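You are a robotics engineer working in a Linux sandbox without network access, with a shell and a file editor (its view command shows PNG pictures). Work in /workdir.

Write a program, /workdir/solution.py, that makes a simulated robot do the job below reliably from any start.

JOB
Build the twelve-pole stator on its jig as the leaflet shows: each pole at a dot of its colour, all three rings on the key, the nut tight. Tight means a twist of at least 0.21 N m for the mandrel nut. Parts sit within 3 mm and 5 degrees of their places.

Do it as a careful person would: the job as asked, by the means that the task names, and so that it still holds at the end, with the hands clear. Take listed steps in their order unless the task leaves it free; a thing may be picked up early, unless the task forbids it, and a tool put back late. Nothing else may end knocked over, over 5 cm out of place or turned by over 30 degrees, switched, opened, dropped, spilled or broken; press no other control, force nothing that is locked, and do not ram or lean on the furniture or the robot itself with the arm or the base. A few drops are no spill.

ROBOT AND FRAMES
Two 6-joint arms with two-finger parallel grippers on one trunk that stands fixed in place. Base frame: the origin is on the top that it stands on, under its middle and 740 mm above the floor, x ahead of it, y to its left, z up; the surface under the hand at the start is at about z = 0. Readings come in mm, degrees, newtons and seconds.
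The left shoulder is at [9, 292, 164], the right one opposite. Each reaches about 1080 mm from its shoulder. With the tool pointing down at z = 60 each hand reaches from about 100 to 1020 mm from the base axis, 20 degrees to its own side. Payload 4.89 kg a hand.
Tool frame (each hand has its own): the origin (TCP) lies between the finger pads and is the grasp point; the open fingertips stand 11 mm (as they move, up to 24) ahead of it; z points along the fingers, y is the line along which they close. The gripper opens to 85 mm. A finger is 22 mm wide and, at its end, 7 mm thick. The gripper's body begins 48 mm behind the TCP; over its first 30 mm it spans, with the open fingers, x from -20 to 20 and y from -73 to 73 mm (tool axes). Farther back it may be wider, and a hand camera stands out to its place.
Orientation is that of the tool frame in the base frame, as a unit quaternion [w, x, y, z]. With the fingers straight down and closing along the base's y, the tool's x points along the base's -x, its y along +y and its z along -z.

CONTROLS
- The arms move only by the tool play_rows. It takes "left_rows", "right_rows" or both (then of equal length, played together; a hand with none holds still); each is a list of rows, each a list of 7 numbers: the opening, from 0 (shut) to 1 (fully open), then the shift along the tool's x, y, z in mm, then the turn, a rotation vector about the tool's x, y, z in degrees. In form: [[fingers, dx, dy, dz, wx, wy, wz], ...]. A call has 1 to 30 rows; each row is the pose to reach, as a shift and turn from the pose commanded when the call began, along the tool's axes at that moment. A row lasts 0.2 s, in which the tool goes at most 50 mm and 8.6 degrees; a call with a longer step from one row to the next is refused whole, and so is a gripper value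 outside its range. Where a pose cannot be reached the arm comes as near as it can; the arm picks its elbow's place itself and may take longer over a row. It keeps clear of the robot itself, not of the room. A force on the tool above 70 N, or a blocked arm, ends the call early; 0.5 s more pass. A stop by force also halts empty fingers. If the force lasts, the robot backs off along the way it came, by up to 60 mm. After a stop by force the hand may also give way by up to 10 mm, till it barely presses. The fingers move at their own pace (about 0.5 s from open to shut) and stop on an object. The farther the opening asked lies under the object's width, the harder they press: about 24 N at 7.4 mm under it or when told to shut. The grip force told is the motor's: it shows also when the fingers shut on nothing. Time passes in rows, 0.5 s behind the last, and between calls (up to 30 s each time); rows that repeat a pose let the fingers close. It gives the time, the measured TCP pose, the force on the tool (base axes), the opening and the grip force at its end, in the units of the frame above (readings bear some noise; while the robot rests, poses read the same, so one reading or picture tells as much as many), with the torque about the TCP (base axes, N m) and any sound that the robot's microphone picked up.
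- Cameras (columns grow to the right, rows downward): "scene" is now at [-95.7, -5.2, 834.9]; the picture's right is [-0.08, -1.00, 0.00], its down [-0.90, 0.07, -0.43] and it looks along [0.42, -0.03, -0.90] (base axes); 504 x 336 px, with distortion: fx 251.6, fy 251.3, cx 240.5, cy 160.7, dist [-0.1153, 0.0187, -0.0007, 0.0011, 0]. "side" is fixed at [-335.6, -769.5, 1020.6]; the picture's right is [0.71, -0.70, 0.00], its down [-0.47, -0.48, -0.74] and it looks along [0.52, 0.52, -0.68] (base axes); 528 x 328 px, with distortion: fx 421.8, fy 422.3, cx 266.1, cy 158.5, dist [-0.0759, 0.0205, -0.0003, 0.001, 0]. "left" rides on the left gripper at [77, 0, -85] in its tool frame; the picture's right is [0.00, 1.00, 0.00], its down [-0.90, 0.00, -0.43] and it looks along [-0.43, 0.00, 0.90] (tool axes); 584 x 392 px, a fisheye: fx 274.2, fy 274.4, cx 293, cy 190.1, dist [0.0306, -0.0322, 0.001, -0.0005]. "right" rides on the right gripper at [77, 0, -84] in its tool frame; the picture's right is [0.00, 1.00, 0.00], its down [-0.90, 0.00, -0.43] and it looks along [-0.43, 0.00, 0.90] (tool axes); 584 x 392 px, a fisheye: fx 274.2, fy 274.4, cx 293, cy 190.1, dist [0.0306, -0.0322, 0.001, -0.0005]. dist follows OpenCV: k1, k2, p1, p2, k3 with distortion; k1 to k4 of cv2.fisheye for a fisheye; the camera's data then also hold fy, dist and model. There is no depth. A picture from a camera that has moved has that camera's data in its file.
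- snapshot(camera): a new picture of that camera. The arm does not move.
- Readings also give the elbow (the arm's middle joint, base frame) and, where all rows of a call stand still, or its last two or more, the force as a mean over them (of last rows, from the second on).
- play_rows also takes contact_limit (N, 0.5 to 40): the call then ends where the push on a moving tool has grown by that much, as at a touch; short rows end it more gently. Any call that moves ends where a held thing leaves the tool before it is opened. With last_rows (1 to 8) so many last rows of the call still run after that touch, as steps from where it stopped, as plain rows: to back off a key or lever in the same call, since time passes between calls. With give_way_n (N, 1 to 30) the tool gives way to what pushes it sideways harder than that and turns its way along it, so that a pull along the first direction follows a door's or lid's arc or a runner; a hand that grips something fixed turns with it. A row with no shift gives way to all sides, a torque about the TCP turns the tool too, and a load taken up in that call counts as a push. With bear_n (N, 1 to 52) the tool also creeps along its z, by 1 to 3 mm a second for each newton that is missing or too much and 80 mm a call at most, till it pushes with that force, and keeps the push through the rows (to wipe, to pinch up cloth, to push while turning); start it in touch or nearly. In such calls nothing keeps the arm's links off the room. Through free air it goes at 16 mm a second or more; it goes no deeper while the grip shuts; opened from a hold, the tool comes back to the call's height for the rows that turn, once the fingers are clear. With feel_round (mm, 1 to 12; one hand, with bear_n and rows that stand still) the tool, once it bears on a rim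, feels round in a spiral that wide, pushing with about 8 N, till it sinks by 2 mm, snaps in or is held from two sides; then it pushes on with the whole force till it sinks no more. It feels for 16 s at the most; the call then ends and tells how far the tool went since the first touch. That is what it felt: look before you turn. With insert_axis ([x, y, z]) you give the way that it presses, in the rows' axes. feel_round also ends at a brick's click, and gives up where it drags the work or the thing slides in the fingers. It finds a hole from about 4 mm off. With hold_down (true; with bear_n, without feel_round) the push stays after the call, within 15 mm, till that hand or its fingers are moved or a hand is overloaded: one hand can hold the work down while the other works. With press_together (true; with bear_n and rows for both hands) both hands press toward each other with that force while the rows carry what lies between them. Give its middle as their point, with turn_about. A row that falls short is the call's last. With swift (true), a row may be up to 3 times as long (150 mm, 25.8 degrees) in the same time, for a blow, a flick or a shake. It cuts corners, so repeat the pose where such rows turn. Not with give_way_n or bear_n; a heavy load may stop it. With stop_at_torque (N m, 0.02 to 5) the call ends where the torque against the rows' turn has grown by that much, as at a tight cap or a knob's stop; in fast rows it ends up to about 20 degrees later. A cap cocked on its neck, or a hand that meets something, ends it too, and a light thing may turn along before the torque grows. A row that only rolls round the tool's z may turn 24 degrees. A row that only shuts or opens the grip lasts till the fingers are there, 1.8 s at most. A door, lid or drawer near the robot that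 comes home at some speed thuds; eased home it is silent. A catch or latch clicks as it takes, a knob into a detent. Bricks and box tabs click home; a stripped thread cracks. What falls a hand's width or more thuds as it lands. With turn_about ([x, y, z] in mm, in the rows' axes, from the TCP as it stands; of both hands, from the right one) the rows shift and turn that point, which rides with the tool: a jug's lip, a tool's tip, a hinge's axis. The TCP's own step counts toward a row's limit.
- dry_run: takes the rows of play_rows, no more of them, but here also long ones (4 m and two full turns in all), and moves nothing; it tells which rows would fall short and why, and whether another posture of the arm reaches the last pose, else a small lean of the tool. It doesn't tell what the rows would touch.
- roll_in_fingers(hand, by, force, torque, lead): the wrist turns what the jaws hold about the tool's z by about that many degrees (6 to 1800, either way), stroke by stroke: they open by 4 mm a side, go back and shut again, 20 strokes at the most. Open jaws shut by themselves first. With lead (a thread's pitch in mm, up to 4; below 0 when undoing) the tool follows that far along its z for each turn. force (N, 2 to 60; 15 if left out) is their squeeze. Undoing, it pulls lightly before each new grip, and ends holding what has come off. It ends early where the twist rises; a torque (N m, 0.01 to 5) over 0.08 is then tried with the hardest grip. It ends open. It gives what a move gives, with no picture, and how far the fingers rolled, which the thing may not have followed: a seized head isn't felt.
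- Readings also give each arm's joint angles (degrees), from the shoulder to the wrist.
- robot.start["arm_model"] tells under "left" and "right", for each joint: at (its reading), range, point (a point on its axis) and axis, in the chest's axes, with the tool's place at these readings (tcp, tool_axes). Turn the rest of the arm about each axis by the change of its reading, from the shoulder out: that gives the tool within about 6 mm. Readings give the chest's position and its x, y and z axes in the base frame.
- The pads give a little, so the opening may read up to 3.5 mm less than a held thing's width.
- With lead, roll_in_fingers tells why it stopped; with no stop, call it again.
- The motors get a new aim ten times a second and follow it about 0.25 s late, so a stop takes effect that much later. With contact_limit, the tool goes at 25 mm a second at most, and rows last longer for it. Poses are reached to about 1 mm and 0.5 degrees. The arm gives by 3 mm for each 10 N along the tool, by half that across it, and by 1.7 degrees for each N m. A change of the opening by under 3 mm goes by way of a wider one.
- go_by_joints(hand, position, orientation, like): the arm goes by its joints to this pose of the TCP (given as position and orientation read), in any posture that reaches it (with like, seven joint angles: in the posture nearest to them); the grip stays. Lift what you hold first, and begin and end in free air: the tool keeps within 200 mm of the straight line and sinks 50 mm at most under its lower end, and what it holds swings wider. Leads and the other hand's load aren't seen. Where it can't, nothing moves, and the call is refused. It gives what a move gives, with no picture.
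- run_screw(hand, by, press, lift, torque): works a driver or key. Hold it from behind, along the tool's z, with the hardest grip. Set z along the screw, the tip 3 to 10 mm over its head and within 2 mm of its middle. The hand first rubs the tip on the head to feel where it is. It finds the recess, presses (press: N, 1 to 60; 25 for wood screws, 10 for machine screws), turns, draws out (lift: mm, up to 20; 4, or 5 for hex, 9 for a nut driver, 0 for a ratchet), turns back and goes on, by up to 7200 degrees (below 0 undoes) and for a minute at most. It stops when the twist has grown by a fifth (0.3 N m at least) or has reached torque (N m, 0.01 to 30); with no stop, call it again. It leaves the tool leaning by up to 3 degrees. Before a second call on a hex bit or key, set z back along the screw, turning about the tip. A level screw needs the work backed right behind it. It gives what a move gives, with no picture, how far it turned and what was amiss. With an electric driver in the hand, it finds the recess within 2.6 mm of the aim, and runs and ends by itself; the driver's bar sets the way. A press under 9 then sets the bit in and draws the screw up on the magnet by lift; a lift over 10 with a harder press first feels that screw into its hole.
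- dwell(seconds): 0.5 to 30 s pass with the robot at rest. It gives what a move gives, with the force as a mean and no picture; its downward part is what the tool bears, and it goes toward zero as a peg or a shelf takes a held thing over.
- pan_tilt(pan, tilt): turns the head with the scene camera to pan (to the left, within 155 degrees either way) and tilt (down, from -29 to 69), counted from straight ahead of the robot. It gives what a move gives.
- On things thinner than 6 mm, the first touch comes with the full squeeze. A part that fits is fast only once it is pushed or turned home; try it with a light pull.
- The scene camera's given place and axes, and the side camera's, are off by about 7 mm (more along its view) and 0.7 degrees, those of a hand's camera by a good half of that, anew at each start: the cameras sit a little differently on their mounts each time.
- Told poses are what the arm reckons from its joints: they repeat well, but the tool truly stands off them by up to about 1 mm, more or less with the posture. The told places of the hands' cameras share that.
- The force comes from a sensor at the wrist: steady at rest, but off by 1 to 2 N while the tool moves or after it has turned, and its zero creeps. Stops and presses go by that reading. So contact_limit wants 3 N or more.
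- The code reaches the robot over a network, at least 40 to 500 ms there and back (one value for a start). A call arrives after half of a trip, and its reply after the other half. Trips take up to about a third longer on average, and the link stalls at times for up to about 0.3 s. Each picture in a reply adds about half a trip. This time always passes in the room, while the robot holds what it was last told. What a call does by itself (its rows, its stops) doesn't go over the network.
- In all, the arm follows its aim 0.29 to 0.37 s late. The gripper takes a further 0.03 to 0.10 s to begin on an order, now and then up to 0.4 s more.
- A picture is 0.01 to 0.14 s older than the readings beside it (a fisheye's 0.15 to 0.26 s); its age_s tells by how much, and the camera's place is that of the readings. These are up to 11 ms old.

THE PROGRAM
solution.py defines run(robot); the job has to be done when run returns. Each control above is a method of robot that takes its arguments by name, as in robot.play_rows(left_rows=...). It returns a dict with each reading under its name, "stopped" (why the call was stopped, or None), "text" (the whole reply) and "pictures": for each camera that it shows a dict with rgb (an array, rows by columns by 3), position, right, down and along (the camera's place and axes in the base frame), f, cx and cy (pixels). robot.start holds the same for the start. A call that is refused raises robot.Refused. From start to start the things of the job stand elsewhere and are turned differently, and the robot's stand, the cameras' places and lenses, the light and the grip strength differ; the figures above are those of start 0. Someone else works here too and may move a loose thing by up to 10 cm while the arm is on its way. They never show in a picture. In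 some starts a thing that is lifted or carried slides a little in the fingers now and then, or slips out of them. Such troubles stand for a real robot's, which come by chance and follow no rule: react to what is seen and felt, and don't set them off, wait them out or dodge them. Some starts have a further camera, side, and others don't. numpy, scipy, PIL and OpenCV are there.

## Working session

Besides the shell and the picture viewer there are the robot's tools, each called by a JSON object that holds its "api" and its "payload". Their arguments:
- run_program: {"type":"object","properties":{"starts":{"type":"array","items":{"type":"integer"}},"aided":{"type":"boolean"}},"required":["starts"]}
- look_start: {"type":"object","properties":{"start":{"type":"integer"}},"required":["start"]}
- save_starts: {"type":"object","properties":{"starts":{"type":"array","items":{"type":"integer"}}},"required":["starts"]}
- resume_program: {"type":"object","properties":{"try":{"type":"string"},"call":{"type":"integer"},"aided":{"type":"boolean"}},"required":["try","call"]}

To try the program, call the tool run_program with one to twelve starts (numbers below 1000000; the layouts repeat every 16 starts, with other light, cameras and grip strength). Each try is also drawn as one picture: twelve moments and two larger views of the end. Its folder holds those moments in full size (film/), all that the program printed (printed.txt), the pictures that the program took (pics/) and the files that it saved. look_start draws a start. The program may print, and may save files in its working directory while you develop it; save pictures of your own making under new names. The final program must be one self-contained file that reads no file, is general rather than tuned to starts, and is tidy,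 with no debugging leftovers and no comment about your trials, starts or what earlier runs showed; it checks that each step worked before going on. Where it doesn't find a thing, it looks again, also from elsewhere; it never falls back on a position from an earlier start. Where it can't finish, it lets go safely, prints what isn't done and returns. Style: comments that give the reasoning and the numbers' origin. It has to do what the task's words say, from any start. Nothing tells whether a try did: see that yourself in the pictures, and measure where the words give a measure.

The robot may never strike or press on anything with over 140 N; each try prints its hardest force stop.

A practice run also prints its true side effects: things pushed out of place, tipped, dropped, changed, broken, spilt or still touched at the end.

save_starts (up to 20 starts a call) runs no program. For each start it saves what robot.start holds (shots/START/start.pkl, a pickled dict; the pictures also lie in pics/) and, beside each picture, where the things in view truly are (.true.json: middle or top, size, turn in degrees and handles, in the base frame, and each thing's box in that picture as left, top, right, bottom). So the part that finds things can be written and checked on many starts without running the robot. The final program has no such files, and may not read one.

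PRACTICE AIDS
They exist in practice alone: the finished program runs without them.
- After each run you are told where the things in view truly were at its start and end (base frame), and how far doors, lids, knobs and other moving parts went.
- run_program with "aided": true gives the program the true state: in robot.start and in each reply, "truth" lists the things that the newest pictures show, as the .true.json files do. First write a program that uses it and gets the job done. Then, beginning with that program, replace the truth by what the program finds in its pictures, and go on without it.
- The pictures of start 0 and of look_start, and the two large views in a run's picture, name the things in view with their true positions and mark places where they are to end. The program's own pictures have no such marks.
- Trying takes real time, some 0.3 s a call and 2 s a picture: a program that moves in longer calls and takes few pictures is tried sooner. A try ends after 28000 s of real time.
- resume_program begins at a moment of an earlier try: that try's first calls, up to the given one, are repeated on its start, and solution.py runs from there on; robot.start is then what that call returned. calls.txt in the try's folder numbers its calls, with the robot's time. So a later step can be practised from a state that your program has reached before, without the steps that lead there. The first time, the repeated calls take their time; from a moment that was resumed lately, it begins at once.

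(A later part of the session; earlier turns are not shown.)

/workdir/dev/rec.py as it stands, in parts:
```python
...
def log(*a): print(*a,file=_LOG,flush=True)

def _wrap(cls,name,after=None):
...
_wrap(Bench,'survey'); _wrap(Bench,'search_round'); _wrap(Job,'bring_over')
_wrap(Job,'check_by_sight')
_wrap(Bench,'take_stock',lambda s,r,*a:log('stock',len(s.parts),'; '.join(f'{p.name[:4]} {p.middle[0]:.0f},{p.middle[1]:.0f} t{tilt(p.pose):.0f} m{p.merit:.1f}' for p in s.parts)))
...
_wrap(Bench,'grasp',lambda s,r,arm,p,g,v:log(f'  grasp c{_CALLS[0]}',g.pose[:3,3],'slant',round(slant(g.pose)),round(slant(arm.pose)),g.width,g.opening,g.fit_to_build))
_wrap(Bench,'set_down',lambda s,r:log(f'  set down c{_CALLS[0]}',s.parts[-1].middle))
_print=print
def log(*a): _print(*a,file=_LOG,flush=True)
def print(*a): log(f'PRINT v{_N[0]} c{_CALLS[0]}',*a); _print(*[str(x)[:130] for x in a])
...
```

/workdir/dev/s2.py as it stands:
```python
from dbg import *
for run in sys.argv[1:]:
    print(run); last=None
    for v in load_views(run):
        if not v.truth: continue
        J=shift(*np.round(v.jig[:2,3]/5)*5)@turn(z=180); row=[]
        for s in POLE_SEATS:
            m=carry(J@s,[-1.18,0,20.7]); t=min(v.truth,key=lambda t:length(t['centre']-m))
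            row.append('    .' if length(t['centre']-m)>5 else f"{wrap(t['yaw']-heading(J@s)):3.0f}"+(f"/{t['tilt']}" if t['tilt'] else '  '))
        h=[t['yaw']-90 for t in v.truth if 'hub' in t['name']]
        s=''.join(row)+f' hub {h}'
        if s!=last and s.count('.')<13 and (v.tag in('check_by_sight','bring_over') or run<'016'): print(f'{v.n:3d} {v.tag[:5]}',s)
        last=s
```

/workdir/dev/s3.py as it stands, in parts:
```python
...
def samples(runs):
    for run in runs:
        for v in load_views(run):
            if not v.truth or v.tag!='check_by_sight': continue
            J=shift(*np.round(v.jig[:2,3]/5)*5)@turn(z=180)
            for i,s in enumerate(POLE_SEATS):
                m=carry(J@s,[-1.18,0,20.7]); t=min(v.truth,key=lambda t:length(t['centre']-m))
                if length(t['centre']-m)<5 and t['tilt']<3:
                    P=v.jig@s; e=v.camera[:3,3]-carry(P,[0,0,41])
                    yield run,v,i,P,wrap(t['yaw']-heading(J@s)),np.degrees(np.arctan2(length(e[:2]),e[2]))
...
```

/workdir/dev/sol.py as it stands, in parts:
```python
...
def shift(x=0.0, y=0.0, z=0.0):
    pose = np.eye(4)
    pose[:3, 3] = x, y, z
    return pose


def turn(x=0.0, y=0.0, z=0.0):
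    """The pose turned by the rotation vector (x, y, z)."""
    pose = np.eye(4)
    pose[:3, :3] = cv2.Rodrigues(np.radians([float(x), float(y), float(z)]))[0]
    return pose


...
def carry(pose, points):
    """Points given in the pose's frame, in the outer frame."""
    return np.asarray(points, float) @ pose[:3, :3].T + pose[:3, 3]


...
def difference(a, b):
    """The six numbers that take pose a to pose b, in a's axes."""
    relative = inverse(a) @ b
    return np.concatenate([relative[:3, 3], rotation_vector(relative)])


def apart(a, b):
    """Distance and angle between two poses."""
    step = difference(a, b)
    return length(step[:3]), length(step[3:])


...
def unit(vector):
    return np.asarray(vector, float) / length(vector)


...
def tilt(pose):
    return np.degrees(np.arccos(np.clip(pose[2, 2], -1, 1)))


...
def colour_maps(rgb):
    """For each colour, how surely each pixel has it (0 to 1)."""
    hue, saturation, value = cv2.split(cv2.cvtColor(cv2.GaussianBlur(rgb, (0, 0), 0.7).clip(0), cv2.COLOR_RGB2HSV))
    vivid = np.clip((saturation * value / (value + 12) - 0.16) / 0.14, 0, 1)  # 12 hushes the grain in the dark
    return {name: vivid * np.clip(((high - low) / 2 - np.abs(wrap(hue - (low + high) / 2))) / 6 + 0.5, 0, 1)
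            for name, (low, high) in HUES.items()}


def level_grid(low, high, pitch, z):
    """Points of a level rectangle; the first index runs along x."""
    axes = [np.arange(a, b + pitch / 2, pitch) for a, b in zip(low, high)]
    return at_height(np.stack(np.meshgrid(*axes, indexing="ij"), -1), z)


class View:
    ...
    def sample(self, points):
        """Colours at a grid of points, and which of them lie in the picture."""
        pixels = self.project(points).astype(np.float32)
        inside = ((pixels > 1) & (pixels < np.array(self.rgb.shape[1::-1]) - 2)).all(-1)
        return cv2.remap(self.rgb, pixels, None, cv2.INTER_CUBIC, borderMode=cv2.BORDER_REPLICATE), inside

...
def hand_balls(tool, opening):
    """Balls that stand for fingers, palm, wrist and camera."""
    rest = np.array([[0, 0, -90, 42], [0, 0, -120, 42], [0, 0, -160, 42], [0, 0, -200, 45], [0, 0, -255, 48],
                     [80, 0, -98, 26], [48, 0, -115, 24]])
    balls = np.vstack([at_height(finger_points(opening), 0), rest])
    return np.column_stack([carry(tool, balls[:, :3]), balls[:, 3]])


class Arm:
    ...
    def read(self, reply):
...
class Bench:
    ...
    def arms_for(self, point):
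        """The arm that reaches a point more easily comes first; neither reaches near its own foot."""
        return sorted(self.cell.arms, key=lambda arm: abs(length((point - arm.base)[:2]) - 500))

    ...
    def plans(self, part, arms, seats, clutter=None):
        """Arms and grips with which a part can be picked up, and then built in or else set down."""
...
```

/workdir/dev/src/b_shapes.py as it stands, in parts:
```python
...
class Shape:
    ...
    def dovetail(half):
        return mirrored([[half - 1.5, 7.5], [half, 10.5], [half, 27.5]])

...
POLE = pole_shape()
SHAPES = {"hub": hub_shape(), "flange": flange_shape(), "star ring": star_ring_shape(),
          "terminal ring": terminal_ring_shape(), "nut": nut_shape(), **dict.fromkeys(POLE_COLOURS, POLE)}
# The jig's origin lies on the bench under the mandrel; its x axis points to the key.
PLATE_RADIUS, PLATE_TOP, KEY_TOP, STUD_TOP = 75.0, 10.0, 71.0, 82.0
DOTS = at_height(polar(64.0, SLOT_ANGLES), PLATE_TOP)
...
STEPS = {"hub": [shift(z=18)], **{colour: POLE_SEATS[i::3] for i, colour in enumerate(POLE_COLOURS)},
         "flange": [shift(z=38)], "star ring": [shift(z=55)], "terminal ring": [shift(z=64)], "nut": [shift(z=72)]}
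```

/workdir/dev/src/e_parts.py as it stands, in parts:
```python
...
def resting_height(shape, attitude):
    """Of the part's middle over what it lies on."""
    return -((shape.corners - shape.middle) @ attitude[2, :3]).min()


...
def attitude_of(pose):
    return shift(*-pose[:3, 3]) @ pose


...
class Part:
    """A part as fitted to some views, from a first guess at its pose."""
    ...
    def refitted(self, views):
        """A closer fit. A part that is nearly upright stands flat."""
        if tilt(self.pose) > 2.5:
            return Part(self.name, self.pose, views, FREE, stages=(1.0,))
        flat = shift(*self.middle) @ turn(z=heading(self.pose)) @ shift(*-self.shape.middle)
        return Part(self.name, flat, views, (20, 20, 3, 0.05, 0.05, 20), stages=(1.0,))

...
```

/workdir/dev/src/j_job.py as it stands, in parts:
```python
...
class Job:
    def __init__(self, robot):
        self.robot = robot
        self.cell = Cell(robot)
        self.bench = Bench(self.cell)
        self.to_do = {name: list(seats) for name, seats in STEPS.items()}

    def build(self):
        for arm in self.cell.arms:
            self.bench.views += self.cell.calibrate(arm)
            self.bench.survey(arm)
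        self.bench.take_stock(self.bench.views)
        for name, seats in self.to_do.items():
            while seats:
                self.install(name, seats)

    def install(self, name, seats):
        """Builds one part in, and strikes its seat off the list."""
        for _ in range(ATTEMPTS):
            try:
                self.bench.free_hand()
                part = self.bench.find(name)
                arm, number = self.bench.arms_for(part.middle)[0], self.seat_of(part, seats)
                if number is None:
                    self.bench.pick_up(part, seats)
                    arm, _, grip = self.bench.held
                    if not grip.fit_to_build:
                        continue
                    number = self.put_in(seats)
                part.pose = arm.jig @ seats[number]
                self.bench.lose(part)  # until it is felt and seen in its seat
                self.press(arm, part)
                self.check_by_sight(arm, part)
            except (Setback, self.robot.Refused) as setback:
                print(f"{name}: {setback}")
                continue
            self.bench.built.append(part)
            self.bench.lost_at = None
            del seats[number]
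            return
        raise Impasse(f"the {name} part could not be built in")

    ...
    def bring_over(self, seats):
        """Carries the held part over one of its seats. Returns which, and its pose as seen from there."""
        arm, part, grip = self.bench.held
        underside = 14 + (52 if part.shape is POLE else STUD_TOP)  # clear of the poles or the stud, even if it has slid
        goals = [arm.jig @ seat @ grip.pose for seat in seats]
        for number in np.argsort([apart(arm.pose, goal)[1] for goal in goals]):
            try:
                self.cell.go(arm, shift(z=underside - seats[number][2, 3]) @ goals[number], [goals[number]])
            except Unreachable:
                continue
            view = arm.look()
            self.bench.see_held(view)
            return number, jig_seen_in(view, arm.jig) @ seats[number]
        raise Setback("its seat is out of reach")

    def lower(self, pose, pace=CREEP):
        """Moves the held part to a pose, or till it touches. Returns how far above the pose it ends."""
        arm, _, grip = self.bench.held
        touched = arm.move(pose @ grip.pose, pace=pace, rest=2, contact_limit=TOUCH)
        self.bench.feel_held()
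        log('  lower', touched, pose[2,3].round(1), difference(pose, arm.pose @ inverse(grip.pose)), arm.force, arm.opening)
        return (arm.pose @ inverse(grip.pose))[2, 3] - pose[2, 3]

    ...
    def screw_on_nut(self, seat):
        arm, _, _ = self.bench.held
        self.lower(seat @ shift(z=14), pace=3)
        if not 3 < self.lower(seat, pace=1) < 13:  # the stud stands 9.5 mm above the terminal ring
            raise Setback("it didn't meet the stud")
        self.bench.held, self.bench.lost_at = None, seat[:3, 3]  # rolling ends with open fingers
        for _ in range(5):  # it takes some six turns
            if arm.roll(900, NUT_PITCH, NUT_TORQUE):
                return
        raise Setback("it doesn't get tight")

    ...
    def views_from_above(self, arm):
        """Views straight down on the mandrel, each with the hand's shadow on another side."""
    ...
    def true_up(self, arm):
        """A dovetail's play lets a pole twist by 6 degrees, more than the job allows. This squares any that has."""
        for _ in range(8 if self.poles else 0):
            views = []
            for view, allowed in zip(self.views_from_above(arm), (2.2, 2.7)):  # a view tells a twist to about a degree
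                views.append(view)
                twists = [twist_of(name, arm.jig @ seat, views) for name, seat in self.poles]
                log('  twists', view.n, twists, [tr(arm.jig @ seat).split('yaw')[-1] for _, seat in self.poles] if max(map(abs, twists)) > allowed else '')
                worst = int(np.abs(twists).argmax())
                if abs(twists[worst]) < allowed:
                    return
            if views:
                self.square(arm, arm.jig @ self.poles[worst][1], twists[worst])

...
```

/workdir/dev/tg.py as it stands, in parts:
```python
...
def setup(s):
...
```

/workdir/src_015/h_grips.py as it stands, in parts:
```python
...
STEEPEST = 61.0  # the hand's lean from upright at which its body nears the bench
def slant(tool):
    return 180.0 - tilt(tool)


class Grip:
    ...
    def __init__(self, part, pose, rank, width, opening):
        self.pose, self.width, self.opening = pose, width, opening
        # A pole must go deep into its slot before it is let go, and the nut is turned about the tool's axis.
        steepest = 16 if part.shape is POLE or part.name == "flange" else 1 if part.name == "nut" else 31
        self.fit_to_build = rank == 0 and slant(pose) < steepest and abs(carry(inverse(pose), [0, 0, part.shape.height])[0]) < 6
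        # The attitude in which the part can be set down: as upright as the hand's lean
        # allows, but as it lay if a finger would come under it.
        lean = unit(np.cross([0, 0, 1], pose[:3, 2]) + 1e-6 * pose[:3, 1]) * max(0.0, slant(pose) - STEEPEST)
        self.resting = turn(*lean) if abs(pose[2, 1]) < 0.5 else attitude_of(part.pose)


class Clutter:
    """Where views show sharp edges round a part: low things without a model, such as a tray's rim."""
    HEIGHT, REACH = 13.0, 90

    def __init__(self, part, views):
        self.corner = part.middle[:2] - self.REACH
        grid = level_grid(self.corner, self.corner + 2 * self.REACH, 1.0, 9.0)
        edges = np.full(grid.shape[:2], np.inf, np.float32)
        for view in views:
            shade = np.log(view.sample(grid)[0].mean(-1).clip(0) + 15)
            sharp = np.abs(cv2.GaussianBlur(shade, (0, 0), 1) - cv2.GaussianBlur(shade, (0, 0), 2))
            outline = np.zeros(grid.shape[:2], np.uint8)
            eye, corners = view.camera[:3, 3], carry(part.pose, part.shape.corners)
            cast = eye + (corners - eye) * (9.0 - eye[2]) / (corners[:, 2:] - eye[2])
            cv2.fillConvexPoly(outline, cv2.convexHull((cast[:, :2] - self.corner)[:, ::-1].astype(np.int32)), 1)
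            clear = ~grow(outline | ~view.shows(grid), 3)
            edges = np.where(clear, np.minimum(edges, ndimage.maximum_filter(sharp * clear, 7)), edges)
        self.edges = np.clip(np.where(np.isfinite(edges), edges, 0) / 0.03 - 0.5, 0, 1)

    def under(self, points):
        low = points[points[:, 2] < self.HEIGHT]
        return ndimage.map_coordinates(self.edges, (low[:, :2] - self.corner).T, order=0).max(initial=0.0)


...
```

```bash
cd /workdir/dev && python3 - <<'E'
p='src/j_job.py'; s=open(p).read()
s=s.replace("for view, allowed in zip(self.views_from_above(arm), (2.2, 2.7)):","for allowed, view in zip((2.2, 2.7), self.views_from_above(arm)):")
s=s.replace('''        self.to_do = {name: list(seats) for name, seats in STEPS.items()}
''','''        self.to_do = {name: list(seats) for name, seats in STEPS.items()}
        self.poles = []  # colour and seat of those built in
''')
s=s.replace('''            while seats:
                self.install(name, seats)
''','''            while seats:
                arm = self.install(name, seats)
                try:
                    if self.poles and name != "nut":  # the nut leaves no room for the knuckles
                        self.true_up(arm)
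                except (Setback, self.robot.Refused) as setback:
                    print(f"squaring a pole: {setback}")
''')
s=s.replace('''"""Builds one part in, and strikes its seat off the list."""''','''"""Builds one part in, and strikes its seat off the list. Returns the arm that did it."""''')
s=s.replace('''            del seats[number]
            return
''','''            self.poles += [(name, seats[number])] if part.shape is POLE else []
            del seats[number]
            return arm
''')
s=s.replace("for _ in range(8 if self.poles else 0):","for _ in range(8):")
open(p,'w').write(s)

p='src/e_parts.py'; s=open(p).read()
s=s.rstrip('\n')+'''


# Weights of red, green and blue that answer to a paint, but neither to grey nor to copper.
TINTS = {"red": (1, -2, 1), "yellow": (-1, 2, -1), "blue": (-1, 0, 1)}


def twisted(seat, angle):
    """A pole's pose when turned about its dovetail."""
    return seat @ shift(-13) @ turn(z=angle) @ shift(13)


def twist_of(name, seat, views):
    """A seated pole's twist, from above: the angle at which the painted edges of its
    bridge and its outer flange run best along the rows and columns of a grid."""
    grid = level_grid((-7, -10), (13.5, 10), 0.4, 39.5)

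    def sharpness(angle, view):
        rgb = view.sample(carry(twisted(seat, angle), grid))[0]
        paint = ndimage.gaussian_filter((np.sqrt(rgb.clip(0)) @ TINTS[name]).clip(0), 0.8)
        bridge, flange = paint[:34, 10:-10].mean(0), paint[32:].mean(1)
        return (np.diff(bridge) ** 2).sum() + (np.diff(flange) ** 2).sum()

    return float(max(np.arange(-10, 10.1, 0.5), key=lambda angle: sum(sharpness(angle, view) for view in views)))


def shows_in_seat(part, view):
    """Whether a view from above shows a part in its seat. A pole's empty seat shows the grey plate."""
    if part.shape is POLE:
        colours = colour_maps(view.sample(carry(part.pose, level_grid((-7, -6), (7, 6), 0.5, 36)))[0])
        log('  sight', (colours[part.name] + colours["copper"]).mean().round(2))
        return (colours[part.name] + colours["copper"]).mean() > 0.4
    found = Part(part.name, part.pose, [view], (3, 3, 0.3, 0.2, 0.2, 10))
    log('  sight', part.name[:4], difference(part.pose, found.pose)[[0,1,5]].round(1), np.array([found.score, found.edges, found.colour]))
    return found.convincing and all(np.less(apart(found.pose, part.pose), (3, 5)))


'''
s=s.replace('''        if tilt(self.pose) > 2.5:
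''','''        if tilt(self.pose) > (7 if self.name == "nut" else 2.5):  # the small, round nut's tilt is hard to see
''')
open(p,'w').write(s)

p='src/b_shapes.py'; s=open(p).read()
s=s.replace("PLATE_RADIUS, PLATE_TOP, KEY_TOP, STUD_TOP = 75.0, 10.0, 71.0, 82.0","PLATE_RADIUS, PLATE_TOP, POLES_TOP, KEY_TOP, STUD_TOP = 75.0, 10.0, 52.0, 71.0, 82.0")
s=s.replace('"terminal ring": [shift(z=64)], "nut": [shift(z=72)]','"terminal ring": [shift(z=64.5)],\n         "nut": [shift(z=72.8)]')
open(p,'w').write(s)
p='src/j_job.py'; s=open(p).read()
s=s.replace("14 + (52 if part.shape","14 + (POLES_TOP if part.shape")
s=s.replace("if not 3 < self.lower(seat, pace=1) < 13:  # the stud stands 9.5 mm","if not 2 < self.lower(seat, pace=1) < 12:  # the stud stands 9 mm")
open(p,'w').write(s)

p='src/h_grips.py'; s=open(p).read()
a=s.index("        # The attitude in which the part can be set down"); b=s.index("class Clutter")
s=s[:a]+'''        # The attitude in which the part can be set down: as upright as the hand, which must
        # not come under it, allows. If there is none, then as it lay.
        self.resting = attitude_of(part.pose)
        axis = unit(np.cross([0, 0, 1], pose[:3, 2]) + 1e-6 * pose[:3, 1])
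        for lean in (STEEPEST, 45, 30):
            attitude = turn(*axis * max(0.0, slant(pose) - lean))
            balls = hand_balls(attitude @ pose, opening)
            if (balls[:, 2] - balls[:, 3]).min() > carry(attitude, part.shape.corners)[:, 2].min() - 1:
                self.resting = attitude
                break


'''+s[b:]
open(p,'w').write(s)
p='rec.py'; s=open(p).read()
s=s.replace("s.parts[-1].middle","s.parts[0].middle").replace("_wrap(Job,'check_by_sight')","_wrap(Job,'check_by_sight'); _wrap(Job,'true_up')")
open(p,'w').write(s)
E
sh mk.sh; sed -i "s/v.tag in('check_by_sight','bring_over')/v.tag in('check_by_sight','bring_over','true_up')/" s2.py; sed -i "s/v.tag!='check_by_sight'/v.tag not in('check_by_sight','true_up')/" s3.py
cat > tg2.py <<'E'
from tg import *
j=setup(9); b=j.bench; b.parts=[]
# parts lying in all stable ways: first grip and what follows
cases=[('yellow',turn(y=90)),('yellow',turn(y=-90)),('yellow',turn(y=-62)),('yellow',turn(y=103)),('yellow',turn(x=90)@turn(z=13)),('yellow',turn(x=-90)@turn(z=-13)),('yellow',turn(y=180)),('nut',turn(y=90)),('nut',turn(y=180)),('hub',turn(y=180)),('hub',turn(y=90)),('flange',turn(y=180)),('flange',turn(y=131)),('star ring',turn(y=180)),('terminal ring',turn(y=170)),('star ring',turn(y=90))]
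for n,att in cases:
    p=Part.__new__(Part); p.name=n; p.shape=SHAPES[n]; att=turn(z=40)@att; p.pose=shift(400,170,resting_height(p.shape,att))@att@shift(*-p.shape.middle)
    pl=next(b.plans(p,b.arms_for(p.middle),STEPS[n]),None)
    if pl is None: print(n,round(tilt(att)),'NONE'); continue
    a,g=pl; print(n,round(tilt(att)),a.hand,g.pose[:3,3],'slant',round(slant(g.pose)),round(slant(p.pose@g.pose)),g.width,g.fit_to_build,'rest',round(tilt(g.resting)),round(slant(g.resting@g.pose)))
E
OMP_NUM_THREADS=1 python3 tg2.py
```

```text
yellow 90 left [-12.11   0.    29.21] slant 45 45 25.0 False rest 0 45
yellow 90 left [19.61  0.   27.61] slant 45 45 25.0 False rest 0 45
yellow 62 left [16.65  0.   29.89] slant 30 32 25.0 False rest 0 30
yellow 103 left [-9.86  0.   26.96] slant 45 58 25.0 False rest 0 45
yellow 90 right [-1.2  21.36 29.46] slant 45 46 30.0 False rest 0 45
yellow 90 right [ -1.2  -21.36  29.46] slant 45 46 30.0 False rest 0 45
yellow 180 left [21.89 -0.   10.35] slant 120 60 25.0 False rest 75 45
nut 90 left [-13.22   0.    30.47] slant 45 45 29.6 False rest 0 45
nut 180 left [10.11  2.71 -3.11] slant 135 45 29.6 False rest 74 61
hub 180 right [ 2.58  4.48 -2.57] slant 135 45 58.0 False rest 74 61
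hub 90 left [-6.29  0.   23.39] slant 30 60 58.0 True rest 0 30
flange 180 left [ 11.46   3.07 -10.11] slant 135 45 56.8 False rest 74 61
flange 131 left [-19.69   0.    12.85] slant 90 41 33.8 False rest 29 61
star ring 180 left [ -0.99   3.71 -15.55] slant 150 30 54.0 False rest 89 61
terminal ring 170 left [-14.44   0.    -3.59] slant 120 50 57.0 False rest 59 61
star ring 90 left [-3.21  0.   24.65] slant 30 60 54.0 True rest 0 30
```

{"api": "run_program", "payload": {"starts": [9,2,4,8,13,6], "aided": true}}

```text
start 9: the program ran to its end; ended at 1769 s after 972 calls; force stops 0; side effects: none; picture: runs/017_start9/film.png
truly, at the start (base frame, mm): slotted hub middle [393.0, 3.0, 10.0], turned 144.0 degrees; red pole middle [289.0, -253.0, 25.0], turned -65.0 degrees; yellow pole middle [371.0, 338.0, 21.0], turned 65.0 degrees; blue pole middle [310.0, 178.0, 25.0], turned 67.0 degrees; red pole middle [180.0, -167.0, 22.0], turned -56.0 degrees; yellow pole middle [417.0, 127.0, 25.0], turned -165.0 degrees; blue pole middle [68.0, -285.0, 21.0], turned 131.0 degrees; red pole middle [351.0, 110.0, 25.0], turned -165.0 degrees; yellow pole middle [401.0, 187.0, 25.0], turned -165.0 degrees; blue pole middle [271.0, -324.0, 25.0], turned -130.0 degrees; red pole middle [124.0, 318.0, 21.0], turned -96.0 degrees; yellow pole middle [122.0, -255.0, 21.0], turned 11.0 degrees; blue pole middle [307.0, -203.0, 25.0], turned 180.0 degrees; locking flange middle [160.0, 220.0, 9.0], turned 7.0 degrees; star ring middle [450.0, -108.0, 5.0], turned -147.0 degrees; terminal ring middle [477.0, -249.0, 9.0], turned 108.0 degrees
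truly, at the end (base frame, mm): slotted hub middle [275.0, -30.0, 28.0], turned 90.0 degrees; red pole middle [284.0, -68.0, 31.0], turned -77.0 degrees; yellow pole middle [302.0, -58.0, 31.0], turned -45.0 degrees; blue pole middle [285.0, 8.0, 31.0], turned 76.0 degrees; red pole middle [265.0, 7.0, 31.0], turned 106.0 degrees; yellow pole middle [247.0, -58.0, 31.0], turned -133.0 degrees; blue pole middle [237.0, -20.0, 31.0], turned 164.0 degrees; red pole middle [237.0, -40.0, 31.0], turned -165.0 degrees; yellow pole middle [247.0, -2.0, 31.0], turned 135.0 degrees; blue pole middle [313.0, -40.0, 31.0], turned -15.0 degrees; red pole middle [313.0, -20.0, 31.0], turned 15.0 degrees; yellow pole middle [302.0, -2.0, 31.0], turned 44.0 degrees; blue pole middle [264.0, -68.0, 31.0], turned -107.0 degrees; locking flange middle [275.0, -30.0, 47.0], turned 90.0 degrees; star ring middle [275.0, -30.0, 59.0], turned 88.0 degrees; terminal ring middle [275.0, -30.0, 73.0], turned 90.0 degrees
blue: it has turned in the fingers
flange: it has turned in the fingers
The stator is built and its nut is tight.

start 2: the program ran to its end; ended at 1107 s after 635 calls; force stops 0; side effects: none; picture: runs/017_start2/film.png
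truly, at the start (base frame, mm): slotted hub middle [351.0, 36.0, 10.0], turned 39.0 degrees; red pole middle [257.0, -265.0, 25.0], turned 180.0 degrees; yellow pole middle [163.0, 337.0, 21.0], turned 24.0 degrees; blue pole middle [190.0, 236.0, 25.0], turned -125.0 degrees; red pole middle [154.0, -109.0, 21.0], turned 82.0 degrees; yellow pole middle [249.0, 128.0, 25.0], turned -126.0 degrees; blue pole middle [78.0, -177.0, 21.0], turned -149.0 degrees; red pole middle [197.0, 136.0, 25.0], turned -179.0 degrees; yellow pole middle [249.0, 224.0, 25.0], turned 14.0 degrees; blue pole middle [257.0, -327.0, 25.0], turned 180.0 degrees; red pole middle [-19.0, 230.0, 21.0], turned -94.0 degrees; yellow pole middle [54.0, -250.0, 21.0], turned -56.0 degrees; blue pole middle [302.0, -78.0, 21.0], turned -2.0 degrees; locking flange middle [365.0, 244.0, 9.0], turned 5.0 degrees; star ring middle [391.0, -102.0, 5.0], turned -157.0 degrees; terminal ring middle [380.0, -242.0, 9.0], turned 103.0 degrees
truly, at the end (base frame, mm): slotted hub middle [419.0, -20.0, 10.0], turned -102.0 degrees; red pole middle [257.0, -265.0, 25.0], turned 180.0 degrees; yellow pole middle [163.0, 337.0, 21.0], turned 24.0 degrees; blue pole middle [190.0, 236.0, 25.0], turned -125.0 degrees; red pole middle [154.0, -109.0, 21.0], turned 82.0 degrees; yellow pole middle [249.0, 128.0, 25.0], turned -126.0 degrees; blue pole middle [78.0, -177.0, 21.0], turned -149.0 degrees; red pole middle [197.0, 136.0, 25.0], turned -179.0 degrees; yellow pole middle [249.0, 224.0, 25.0], turned 14.0 degrees; blue pole middle [257.0, -327.0, 25.0], turned 180.0 degrees; red pole middle [-19.0, 230.0, 21.0], turned -94.0 degrees; yellow pole middle [54.0, -250.0, 21.0], turned -56.0 degrees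; blue pole middle [302.0, -78.0, 21.0], turned -2.0 degrees; locking flange middle [365.0, 244.0, 9.0], turned 5.0 degrees; star ring middle [391.0, -102.0, 5.0], turned -157.0 degrees; terminal ring middle [380.0, -242.0, 9.0], turned 103.0 degrees
hub: it doesn't go over the key
hub: it doesn't go over the key
hub: it is not where it was
hub: it doesn't go over the key
hub: it doesn't go over the key
hub: it doesn't go over the key
hub: it doesn't go over the key
hub: it doesn't go over the key
hub: it doesn't go over the key
hub: it doesn't go over the key
hub: it doesn't go over the key
hub: it doesn't go over the key
Stopped: the hub part could not be built in.
Not built in: 1 x hub, 4 x red pole, 4 x yellow pole, 4 x blue pole, 1 x flange, 1 x star ring, 1 x terminal ring, 1 x nut

start 4: the program ran to its end; ended at 1731 s after 932 calls; force stops 0; side effects: none; picture: runs/017_start4/film.png
truly, at the start (base frame, mm): slotted hub middle [402.0, -102.0, 10.0], turned -56.0 degrees; red pole middle [318.0, -213.0, 25.0], turned 172.0 degrees; yellow pole middle [298.0, 244.0, 25.0], turned 14.0 degrees; blue pole middle [66.0, 55.0, 21.0], turned 150.0 degrees; red pole middle [67.0, -78.0, 21.0], turned 179.0 degrees; yellow pole middle [194.0, -77.0, 21.0], turned 92.0 degrees; blue pole middle [229.0, -298.0, 25.0], turned -149.0 degrees; red pole middle [180.0, 65.0, 21.0], turned 91.0 degrees; yellow pole middle [246.0, 215.0, 25.0], turned 134.0 degrees; blue pole middle [292.0, -339.0, 25.0], turned -147.0 degrees; red pole middle [233.0, 276.0, 25.0], turned 177.0 degrees; yellow pole middle [233.0, -227.0, 25.0], turned -48.0 degrees; blue pole middle [306.0, -113.0, 22.0], turned 122.0 degrees; locking flange middle [417.0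, 191.0, 9.0], turned -45.0 degrees; star ring middle [390.0, -196.0, 5.0], turned -89.0 degrees; terminal ring middle [420.0, -275.0, 9.0], turned 105.0 degrees
truly, at the end (base frame, mm): slotted hub middle [275.0, -30.0, 28.0], turned 90.0 degrees; red pole middle [285.0, -68.0, 31.0], turned -76.0 degrees; yellow pole middle [303.0, -57.0, 31.0], turned -45.0 degrees; blue pole middle [285.0, 8.0, 31.0], turned 76.0 degrees; red pole middle [238.0, -40.0, 31.0], turned -164.0 degrees; yellow pole middle [248.0, -2.0, 31.0], turned 135.0 degrees; blue pole middle [313.0, -40.0, 31.0], turned -15.0 degrees; red pole middle [265.0, 8.0, 31.0], turned 105.0 degrees; yellow pole middle [303.0, -2.0, 31.0], turned 45.0 degrees; blue pole middle [265.0, -68.0, 31.0], turned -106.0 degrees; red pole middle [313.0, -20.0, 31.0], turned 15.0 degrees; yellow pole middle [247.0, -57.0, 31.0], turned -135.0 degrees; blue pole middle [238.0, -20.0, 31.0], turned 165.0 degrees; locking flange middle [275.0, -30.0, 47.0], turned 91.0 degrees; star ring middle [275.0, -30.0, 59.0], turned 91.0 degrees; terminal ring middle [275.0, -30.0, 73.0], turned 90.0 degrees
The stator is built and its nut is tight.

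start 8: the program ran to its end; ended at 938 s after 568 calls; force stops 0; side effects: none; picture: runs/017_start8/film.png
truly, at the start (base frame, mm): slotted hub middle [122.0, 53.0, 10.0], turned 8.0 degrees; red pole middle [307.0, -215.0, 25.0], turned 180.0 degrees; yellow pole middle [330.0, 340.0, 25.0], turned 177.0 degrees; blue pole middle [233.0, 289.0, 25.0], turned -71.0 degrees; red pole middle [239.0, -153.0, 25.0], turned 180.0 degrees; yellow pole middle [398.0, 6.0, 21.0], turned 78.0 degrees; blue pole middle [67.0, -260.0, 21.0], turned -81.0 degrees; red pole middle [170.0, 140.0, 21.0], turned 30.0 degrees; yellow pole middle [342.0, 281.0, 25.0], turned -117.0 degrees; blue pole middle [272.0, -291.0, 25.0], turned -156.0 degrees; red pole middle [83.0, 168.0, 21.0], turned 162.0 degrees; yellow pole middle [119.0, -216.0, 21.0], turned 55.0 degrees; blue pole middle [282.0, -174.0, 25.0], turned 179.0 degrees; locking flange middle [506.0, 249.0, 9.0], turned 87.0 degrees; star ring middle [420.0, -133.0, 5.0], turned -76.0 degrees; terminal ring middle [452.0, -235.0, 9.0], turned 58.0 degrees
truly, at the end (base frame, mm): slotted hub middle [275.0, 20.0, 28.0], turned 90.0 degrees; red pole middle [285.0, -18.0, 31.0], turned -76.0 degrees; yellow pole middle [302.0, -7.0, 31.0], turned -45.0 degrees; blue pole middle [233.0, 289.0, 25.0], turned -71.0 degrees; red pole middle [265.0, 57.0, 31.0], turned 105.0 degrees; yellow pole middle [247.0, 47.0, 31.0], turned 135.0 degrees; blue pole middle [67.0, -260.0, 21.0], turned -81.0 degrees; red pole middle [313.0, 30.0, 31.0], turned 15.0 degrees; yellow pole middle [247.0, -7.0, 31.0], turned -140.0 degrees; blue pole middle [272.0, -291.0, 25.0], turned -155.0 degrees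; red pole middle [237.0, 10.0, 31.0], turned -167.0 degrees; yellow pole middle [154.0, -130.0, 15.0], turned 66.0 degrees; blue pole middle [282.0, -174.0, 25.0], turned 179.0 degrees; locking flange middle [506.0, 249.0, 9.0], turned 87.0 degrees; star ring middle [420.0, -133.0, 5.0], turned -76.0 degrees; terminal ring middle [452.0, -235.0, 9.0], turned 58.0 degrees
hub: stopped in row 11 (right hand): the held thing left the tool
yellow: stopped in row 12 (left hand): the held thing left the tool
Stopped: there is no place to set a part down.
Not built in: 1 x yellow pole, 4 x blue pole, 1 x flange, 1 x star ring, 1 x terminal ring, 1 x nut

start 13: the program ran to its end; ended at 1175 s after 632 calls; force stops 0; side effects: none; picture: runs/017_start13/film.png
truly, at the start (base frame, mm): slotted hub middle [372.0, 79.0, 10.0], turned -75.0 degrees; red pole middle [280.0, -224.0, 25.0], turned -155.0 degrees; yellow pole middle [348.0, 328.0, 21.0], turned 78.0 degrees; blue pole middle [210.0, 254.0, 25.0], turned -108.0 degrees; red pole middle [104.0, -160.0, 21.0], turned 139.0 degrees; yellow pole middle [286.0, 180.0, 25.0], turned -4.0 degrees; blue pole middle [2.0, -230.0, 21.0], turned 110.0 degrees; red pole middle [190.0, 140.0, 25.0], turned 92.0 degrees; yellow pole middle [258.0, 247.0, 25.0], turned 178.0 degrees; blue pole middle [255.0, -317.0, 25.0], turned 108.0 degrees; red pole middle [105.0, 192.0, 21.0], turned 147.0 degrees; yellow pole middle [180.0, -211.0, 25.0], turned 143.0 degrees; blue pole middle [283.0, -130.0, 21.0], turned -17.0 degrees; locking flange middle [97.0, -2.0, 9.0], turned -178.0 degrees; star ring middle [380.0, -110.0, 5.0], turned -104.0 degrees; terminal ring middle [364.0, -216.0, 9.0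], turned 88.0 degrees
truly, at the end (base frame, mm): slotted hub middle [380.0, -20.0, 10.0], turned -104.0 degrees; red pole middle [280.0, -224.0, 25.0], turned -155.0 degrees; yellow pole middle [348.0, 328.0, 21.0], turned 78.0 degrees; blue pole middle [210.0, 254.0, 25.0], turned -108.0 degrees; red pole middle [104.0, -160.0, 21.0], turned 139.0 degrees; yellow pole middle [286.0, 180.0, 25.0], turned -4.0 degrees; blue pole middle [2.0, -230.0, 21.0], turned 110.0 degrees; red pole middle [190.0, 140.0, 25.0], turned 92.0 degrees; yellow pole middle [258.0, 247.0, 25.0], turned 178.0 degrees; blue pole middle [255.0, -317.0, 25.0], turned 108.0 degrees; red pole middle [105.0, 192.0, 21.0], turned 147.0 degrees; yellow pole middle [180.0, -211.0, 25.0], turned 143.0 degrees; blue pole middle [283.0, -130.0, 21.0], turned -17.0 degrees; locking flange middle [97.0, -2.0, 9.0], turned -178.0 degrees; star ring middle [380.0, -110.0, 5.0], turned -104.0 degrees; terminal ring middle [364.0, -216.0, 9.0], turned 88.0 degrees
hub: it has moved
hub: it doesn't go over the key
hub: it doesn't go over the key
hub: it doesn't go over the key
hub: it doesn't go over the key
hub: it doesn't go over the key
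hub: it doesn't go over the key
hub: it doesn't go over the key
hub: it doesn't go over the key
hub: it doesn't go over the key
hub: it doesn't go over the key
hub: it doesn't go over the key
Stopped: the hub part could not be built in.
Not built in: 1 x hub, 4 x red pole, 4 x yellow pole, 4 x blue pole, 1 x flange, 1 x star ring, 1 x terminal ring, 1 x nut

start 6: the program ran to its end; ended at 1801 s after 895 calls; force stops 0; side effects: none; picture: runs/017_start6/film.png
truly, at the start (base frame, mm): slotted hub middle [427.0, 29.0, 10.0], turned 147.0 degrees; red pole middle [307.0, -265.0, 25.0], turned 180.0 degrees; yellow pole middle [391.0, 329.0, 22.0], turned -157.0 degrees; blue pole middle [312.0, 229.0, 25.0], turned 89.0 degrees; red pole middle [172.0, -40.0, 21.0], turned -87.0 degrees; yellow pole middle [325.0, 84.0, 21.0], turned -131.0 degrees; blue pole middle [142.0, -219.0, 21.0], turned 128.0 degrees; red pole middle [148.0, 14.0, 21.0], turned -178.0 degrees; yellow pole middle [356.0, 214.0, 25.0], turned 164.0 degrees; blue pole middle [297.0, -312.0, 25.0], turned 42.0 degrees; red pole middle [45.0, 150.0, 21.0], turned -100.0 degrees; yellow pole middle [239.0, -265.0, 25.0], turned 180.0 degrees; blue pole middle [397.0, -71.0, 21.0], turned 4.0 degrees; locking flange middle [475.0, -75.0, 9.0], turned 96.0 degrees; star ring middle [449.0, -162.0, 5.0], turned -157.0 degrees; terminal ring middle [421.0, -283.0, 9.0], turned 118.0 degrees
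truly, at the end (base frame, mm): slotted hub middle [275.0, -30.0, 28.0], turned 90.0 degrees; red pole middle [265.0, 8.0, 31.0], turned 105.0 degrees; yellow pole middle [303.0, -58.0, 31.0], turned -45.0 degrees; blue pole middle [285.0, 8.0, 31.0], turned 75.0 degrees; red pole middle [285.0, -68.0, 31.0], turned -74.0 degrees; yellow pole middle [247.0, -58.0, 31.0], turned -136.0 degrees; blue pole middle [238.0, -20.0, 31.0], turned 165.0 degrees; red pole middle [237.0, -40.0, 31.0], turned -165.0 degrees; yellow pole middle [247.0, -2.0, 31.0], turned 135.0 degrees; blue pole middle [265.0, -68.0, 31.0], turned -105.0 degrees; red pole middle [313.0, -20.0, 31.0], turned 14.0 degrees; yellow pole middle [303.0, -2.0, 31.0], turned 45.0 degrees; blue pole middle [313.0, -40.0, 31.0], turned -15.0 degrees; locking flange middle [275.0, -30.0, 47.0], turned 91.0 degrees; star ring middle [275.0, -30.0, 59.0], turned 90.0 degrees; terminal ring middle [275.0, -30.0, 73.0], turned 90.0 degrees
The stator is built and its nut is tight.
```

```bash
cd /workdir/runs; for d in 017_*; do echo == $d; grep "pinch\|turned\|PRINT\|set down\|HEARD\|comb" $d/log.txt | cut -c1-140; done
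```

```text
== 017_start13
PRINT v24 c96 hub: it has moved
PRINT v30 c141 hub: it doesn't go over the key
  set down c150 [380.01 -19.72   9.54]
PRINT v34 c189 hub: it doesn't go over the key
  set down c198 [379.88 -20.17   9.7 ]
PRINT v38 c237 hub: it doesn't go over the key
  set down c246 [379.94 -19.84   9.91]
PRINT v42 c285 hub: it doesn't go over the key
  set down c294 [379.87 -19.91  12.43]
PRINT v46 c333 hub: it doesn't go over the key
  set down c342 [379.77 -19.94  10.06]
PRINT v50 c381 hub: it doesn't go over the key
  set down c390 [379.52 -19.98   9.5 ]
PRINT v54 c429 hub: it doesn't go over the key
  set down c438 [379.51 -20.19  10.12]
PRINT v58 c477 hub: it doesn't go over the key
  set down c486 [379.71 -19.99   9.75]
PRINT v62 c525 hub: it doesn't go over the key
  set down c534 [379.93 -20.34   9.86]
PRINT v66 c573 hub: it doesn't go over the key
  set down c582 [380.09 -19.96   9.89]
PRINT v70 c621 hub: it doesn't go over the key
PRINT v70 c621 Stopped: the hub part could not be built in.
  set down c630 [379.67 -20.04   9.85]
PRINT v70 c632 Not built in: 1 x hub, 4 x red pole, 4 x yellow pole, 4 x blue pole, 1 x flange, 1 x star ring, 1 x terminal ring, 1 x nut
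== 017_start2
PRINT v25 c122 hub: it doesn't go over the key
  set down c135 [420.19 -20.23  10.79]
PRINT v29 c174 hub: it doesn't go over the key
  set down c183 [419.74 -19.84  10.11]
PRINT v31 c191 hub: it is not where it was
PRINT v37 c240 hub: it doesn't go over the key
  set down c249 [419.91 -19.9    9.97]
PRINT v41 c288 hub: it doesn't go over the key
  set down c297 [420.1  -19.86  10.08]
PRINT v45 c336 hub: it doesn't go over the key
  set down c345 [419.93 -19.82   9.96]
PRINT v49 c384 hub: it doesn't go over the key
  set down c393 [420.38 -20.14   9.47]
PRINT v53 c432 hub: it doesn't go over the key
  set down c441 [419.88 -20.21   9.73]
PRINT v57 c480 hub: it doesn't go over the key
  set down c489 [419.88 -19.88  10.28]
PRINT v61 c528 hub: it doesn't go over the key
  set down c537 [420.29 -20.51  10.05]
PRINT v65 c576 hub: it doesn't go over the key
  set down c585 [419.73 -19.96  10.25]
PRINT v69 c624 hub: it doesn't go over the key
PRINT v69 c624 Stopped: the hub part could not be built in.
  set down c633 [420.13 -20.11  10.19]
PRINT v69 c635 Not built in: 1 x hub, 4 x red pole, 4 x yellow pole, 4 x blue pole, 1 x flange, 1 x star ring, 1 x terminal ring, 1 x nut
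== 017_start4
  pinch 2.0 [-0.11 -0.21 -0.19] T [-0.5  0.4 -0.2] yaw 4 t0
  turned 2.0 [-0.49 -0.8  -0.17] T [-0.3 -0.5 -0.2] yaw 0 t0
  pinch 2.0 [ 0.06  0.47 -0.01] T [ 0.1 -0.8 -0.2] yaw -4 t0
  turned 2.0 [0.58 1.05 0.1 ] T [-0.2  0.1 -0.2] yaw 0 t0
  pinch 2.0 [-0.36  0.1   0.12] T [ 0.6 -0.7 -0.2] yaw -5 t0
  turned 2.0 [ 0.7  -0.08 -0.39] T [ 1.3  0.5 -0.2] yaw 0 t0
  pinch 2.0 [-0.39 -0.29  0.34] T [ 0.6 -0.2 -0.2] yaw -3 t0
  turned 2.0 [-0.31  0.15  0.27] T [ 0.6 -0.2 -0.2] yaw 0 t0
  pinch 2.0 [-0.28  0.06  0.18] T [ 0.5  0.2 -0.2] yaw 3 t0
  turned 2.0 [-0.32  1.01 -0.01] T [ 0.5  0.2 -0.2] yaw 0 t0
PRINT v136 c932 The stator is built and its nut is tight.
== 017_start6
  pinch 1.9 [ 0.38 -0.29  0.19] T [-0.2 -0.6 -0.8] yaw -3 t0
  turned 1.9 [ 0.44 -0.41 -0.39] T [ 0.5  0.1 -0.8] yaw 0 t0
  pinch 1.9 [0.33 0.59 0.52] T [ 0.5 -0.9 -0.2] yaw -4 t0
  turned 1.9 [ 0.03 -0.49 -0.39] T [-0.2 -0.1 -0.2] yaw 0 t0
  pinch 1.9 [0.79 0.58 0.22] T [ 0.1 -1.2 -0.2] yaw -4 t0
  turned 1.9 [0.54 0.78 0.32] T [ 1.1 -1.  -0.2] yaw 0 t1
  pinch 1.9 [-1.03  0.57 -0.63] T [-0.1 -1.1 -0.2] yaw -4 t0
  turned 1.9 [-0.78  0.17 -0.64] T [-0.3 -0.1 -0.2] yaw 0 t0
PRINT v132 c895 The stator is built and its nut is tight.
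== 017_start8
   HEARD 103 heard: thud
PRINT v25 c103 hub: stopped in row 11 (right hand): the held thing left the tool
comb v30 hub [(array([216.,  38.,  20.]), 177, np.float64(0.58))] [([217.0, 38.0, 20.0], 0)]
  pinch 1.9 [0.31 0.15 0.09] T [ 0.5 -1.2 -0.2] yaw -3 t0
  turned 1.9 [ 0.01 -0.31  0.16] T [ 0.8 -0.2 -0.2] yaw 0 t0
PRINT v86 c499 yellow: stopped in row 12 (left hand): the held thing left the tool
  set down c537 [ 140.37 -120.15   26.49]
PRINT v94 c561 Stopped: there is no place to set a part down.
PRINT v94 c568 Not built in: 1 x yellow pole, 4 x blue pole, 1 x flange, 1 x star ring, 1 x terminal ring, 1 x nut
== 017_start9
  set down c244 [199.99 300.2   20.31]
  pinch 1.9 [ 0.25 -0.26  0.23] T [-0.4 -1.   0. ] yaw -4 t0
  turned 1.9 [ 0.21 -0.28  0.05] T [-0.4 -1.   0. ] yaw 0 t0
PRINT v84 c532 blue: it has turned in the fingers
  set down c541 [140.28 -19.59  20.17]
  pinch 1.9 [ 0.16 -0.33  0.12] T [0.6 0.9 0.1] yaw 4 t0
  turned 1.9 [0.58 0.79 0.28] T [ 0.9 -0.1  0.1] yaw 0 t0
PRINT v118 c786 flange: it has turned in the fingers
  set down c795 [140.34 -39.53   5.61]
PRINT v141 c972 The stator is built and its nut is tight.
```

```bash
cd /workdir/runs; head -3 017_start2/log.txt | cut -c1-100; head -2 017_start13/log.txt; ls 017_start2 | grep cal | tr '\n' ' '; echo; tail -32 017_start8/log.txt | cut -c1-210; grep -B3 -A6 "turned in the" 017_start9/log.txt | cut -c1-160 | grep -v "dots\|lower"
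```

```text
left [ 3.22  1.28 10.97 -0.14 -0.06 -0.33] [224.63 -31.26   0.14] -0.06
right [ 2.49 -3.32  1.78  0.18  0.16 -0.  ] [224.52 -29.22   0.45] -179.98
stock 19 yell 248,126 t0 m1.0; red -19,229 t2 m0.8; red -18,229 t1 m0.8; blue 189,235 t2 m0.6; yell 
left [-0.35  1.78  3.45  0.19  0.44  0.19] [224.57 -29.79   0.05] 0.15
right [-1.61  1.87  4.2  -0.66 -0.22 -0.17] [225.06 -28.98   0.38] -179.86
calls.txt v000_cal.pkl v001_cal.pkl v002_cal.pkl v003_cal.pkl v004_cal.pkl v010_cal.pkl v011_cal.pkl v012_cal.pkl v013_cal.pkl v014_cal.pkl v015_cal.pkl 
  held 1.4 [ 0.2  0.3 -0.   0.6 -0.4 -0.8] [1.31 0.6  0.7 ]
  trueheld v74 [ 0.59  0.33 -0.07] yaw 0 tilt 0 20.8
  dots 4 [-0.05  0.01]
  lower False 43.3 [-0.24 -0.07 -0.42 -0.11 -0.04 -0.18] [ 0.1  -0.07 -1.05] 20.8
  lower False 25.3 [-0.02  0.29 -0.02 -0.11 -0.04 -0.18] [-0.08 -0.07 -0.32] 20.8
  lower False 21.5 [ 0.11 -0.07  0.2  -0.11 -0.04 -0.18] [-0.48  0.11 -0.88] 20.8
  press 0.3 [-1.61  1.91  8.13]
  sight 0.59
  twists 76 [-2.0, -0.5, -1.0, 0.0, -0.5, -0.5] 
INSPECT v79 c444 cpu115 left yellow [328.9  340.06  24.92] 176 0 true yellow pole [330.0, 340.0, 25.0] y177.0 t0
  grasp c454 [-0.   -0.23 57.2 ] slant 0 0 20.8 31.6 True
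  held -0.2 [-0.   0.1 -0.   0.1  0.1  0.1] [1.38 0.69 0.9 ]
  trueheld v80 [-0.28  0.43 -0.59] yaw 0 tilt 1 20.8
  dots 3 [0.07 0.18]
  lower False 43.3 [-0.72 -0.09  0.25 -0.02  0.26  0.03] [-0.16 -0.15 -0.71] 20.8
  lower False 25.3 [-0.43  0.19  0.15 -0.02  0.26  0.03] [ 0.26  0.29 -0.52] 20.8
  lower False 21.5 [-0.23  0.19 -0.3  -0.02  0.26  0.03] [ 0.35 -0.27 -0.58] 20.8
  press 0.2 [-1.11  0.87  7.17]
  sight 1.0
  twists 82 [-2.0, -0.5, -1.5, 0.0, -1.0, -1.5, 0.0] 
INSPECT v85 c486 cpu121 left yellow [ 119.63 -215.95   21.14] 55 0 true yellow pole [119.0, -216.0, 21.0] y55.0 t0
  grasp c496 [ 0.    0.12 56.85] slant 0 0 20.8 31.6 True
PRINT v86 c499 yellow: stopped in row 12 (left hand): the held thing left the tool
stock 9 yell 229,-57 t92 m0.6; star 422,-136 t1 m1.6; blue 281,-174 t0 m0.8; blue 234,287 t1 m0.8; blue 271,-291 t2 m0.4; blue 67,-261 t2 m0.7; nut 306,-380 t2 m1.3; term 452,-235 t2 m1.3; flan 506,248 t0 m0.6
INSPECT v90 c514 cpu131 left yellow [229.63 -57.66  14.46] -124 90 true yellow pole [230.0, -57.0, 15.0] y-126.0 t90
  grasp c526 [ -9.99 -20.36  20.7 ] slant 90 42 42.1 52.4 False
  set down c537 [ 140.37 -120.15   26.49]
INSPECT v93 c548 cpu138 right yellow [ 165.15 -133.35   13.72] 80 89 true yellow pole [171.0, -136.0, 15.0] y67.0 t90
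  grasp c560 [-14.28   0.    31.26] slant 60 31 22.7 36.0 False
PRINT v94 c561 Stopped: there is no place to set a part down.
PRINT v94 c568 Not built in: 1 x yellow pole, 4 x blue pole, 1 x flange, 1 x star ring, 1 x terminal ring, 1 x nut
END cpu 160
INSPECT v82 c517 cpu110 left blue [ 305.44 -202.72   23.97] -180 0 true blue pole [307.0, -203.0, 25.0] y180.0 t0
  grasp c527 [ 0.    0.06 57.23] slant 0 0 20.8 31.6 True
  held -0.3 [-1.4 -4.4  0.4 -6.5  2.1  1.5] [1.04 0.53 0.49]
PRINT v84 c532 blue: it has turned in the fingers
  set down c541 [140.28 -19.59  20.17]
INSPECT v86 c549 cpu116 left blue [139.96 -19.87  19.55] -135 0 true blue pole [141.0, -19.0, 21.0] y-135.0 t0
  grasp c561 [ 0.    0.24 57.35] slant 0 0 20.8 31.6 True
  held 0.6 [-0.1  0.4 -0.   0.7  0.1  0.3] [1.22 0.68 0.67]
  trueheld v87 [ 0.04 -0.2  -1.15] yaw 0 tilt 0 20.8
--
INSPECT v116 c771 cpu144 right flange [159.54 220.25   8.32] 98 0 true locking flange [160.0, 220.0, 9.0] y7.0 t0
  grasp c781 [-0.24  0.   32.29] slant 0 0 34.1 44.8 True
  held 13.7 [ -0.   -1.8   0.2 -10.9  -0.7   0. ] [0.58 0.47 1.  ]
PRINT v118 c786 flange: it has turned in the fingers
  set down c795 [140.34 -39.53   5.61]
INSPECT v120 c805 cpu149 right flange [143.61 -38.49   8.76] 179 0 true locking flange [144.0, -38.0, 9.0] y89.0 t0
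  grasp c815 [-0.06  0.   32.7 ] slant 0 0 34.1 44.8 True
  held 0.3 [ 0.1  0.  -0.1  0.2 -0.3 -0. ] [1.25 0.64 1.  ]
  trueheld v121 [ 0.34 -0.37  0.7 ] yaw -1 tilt 0 34.1
```

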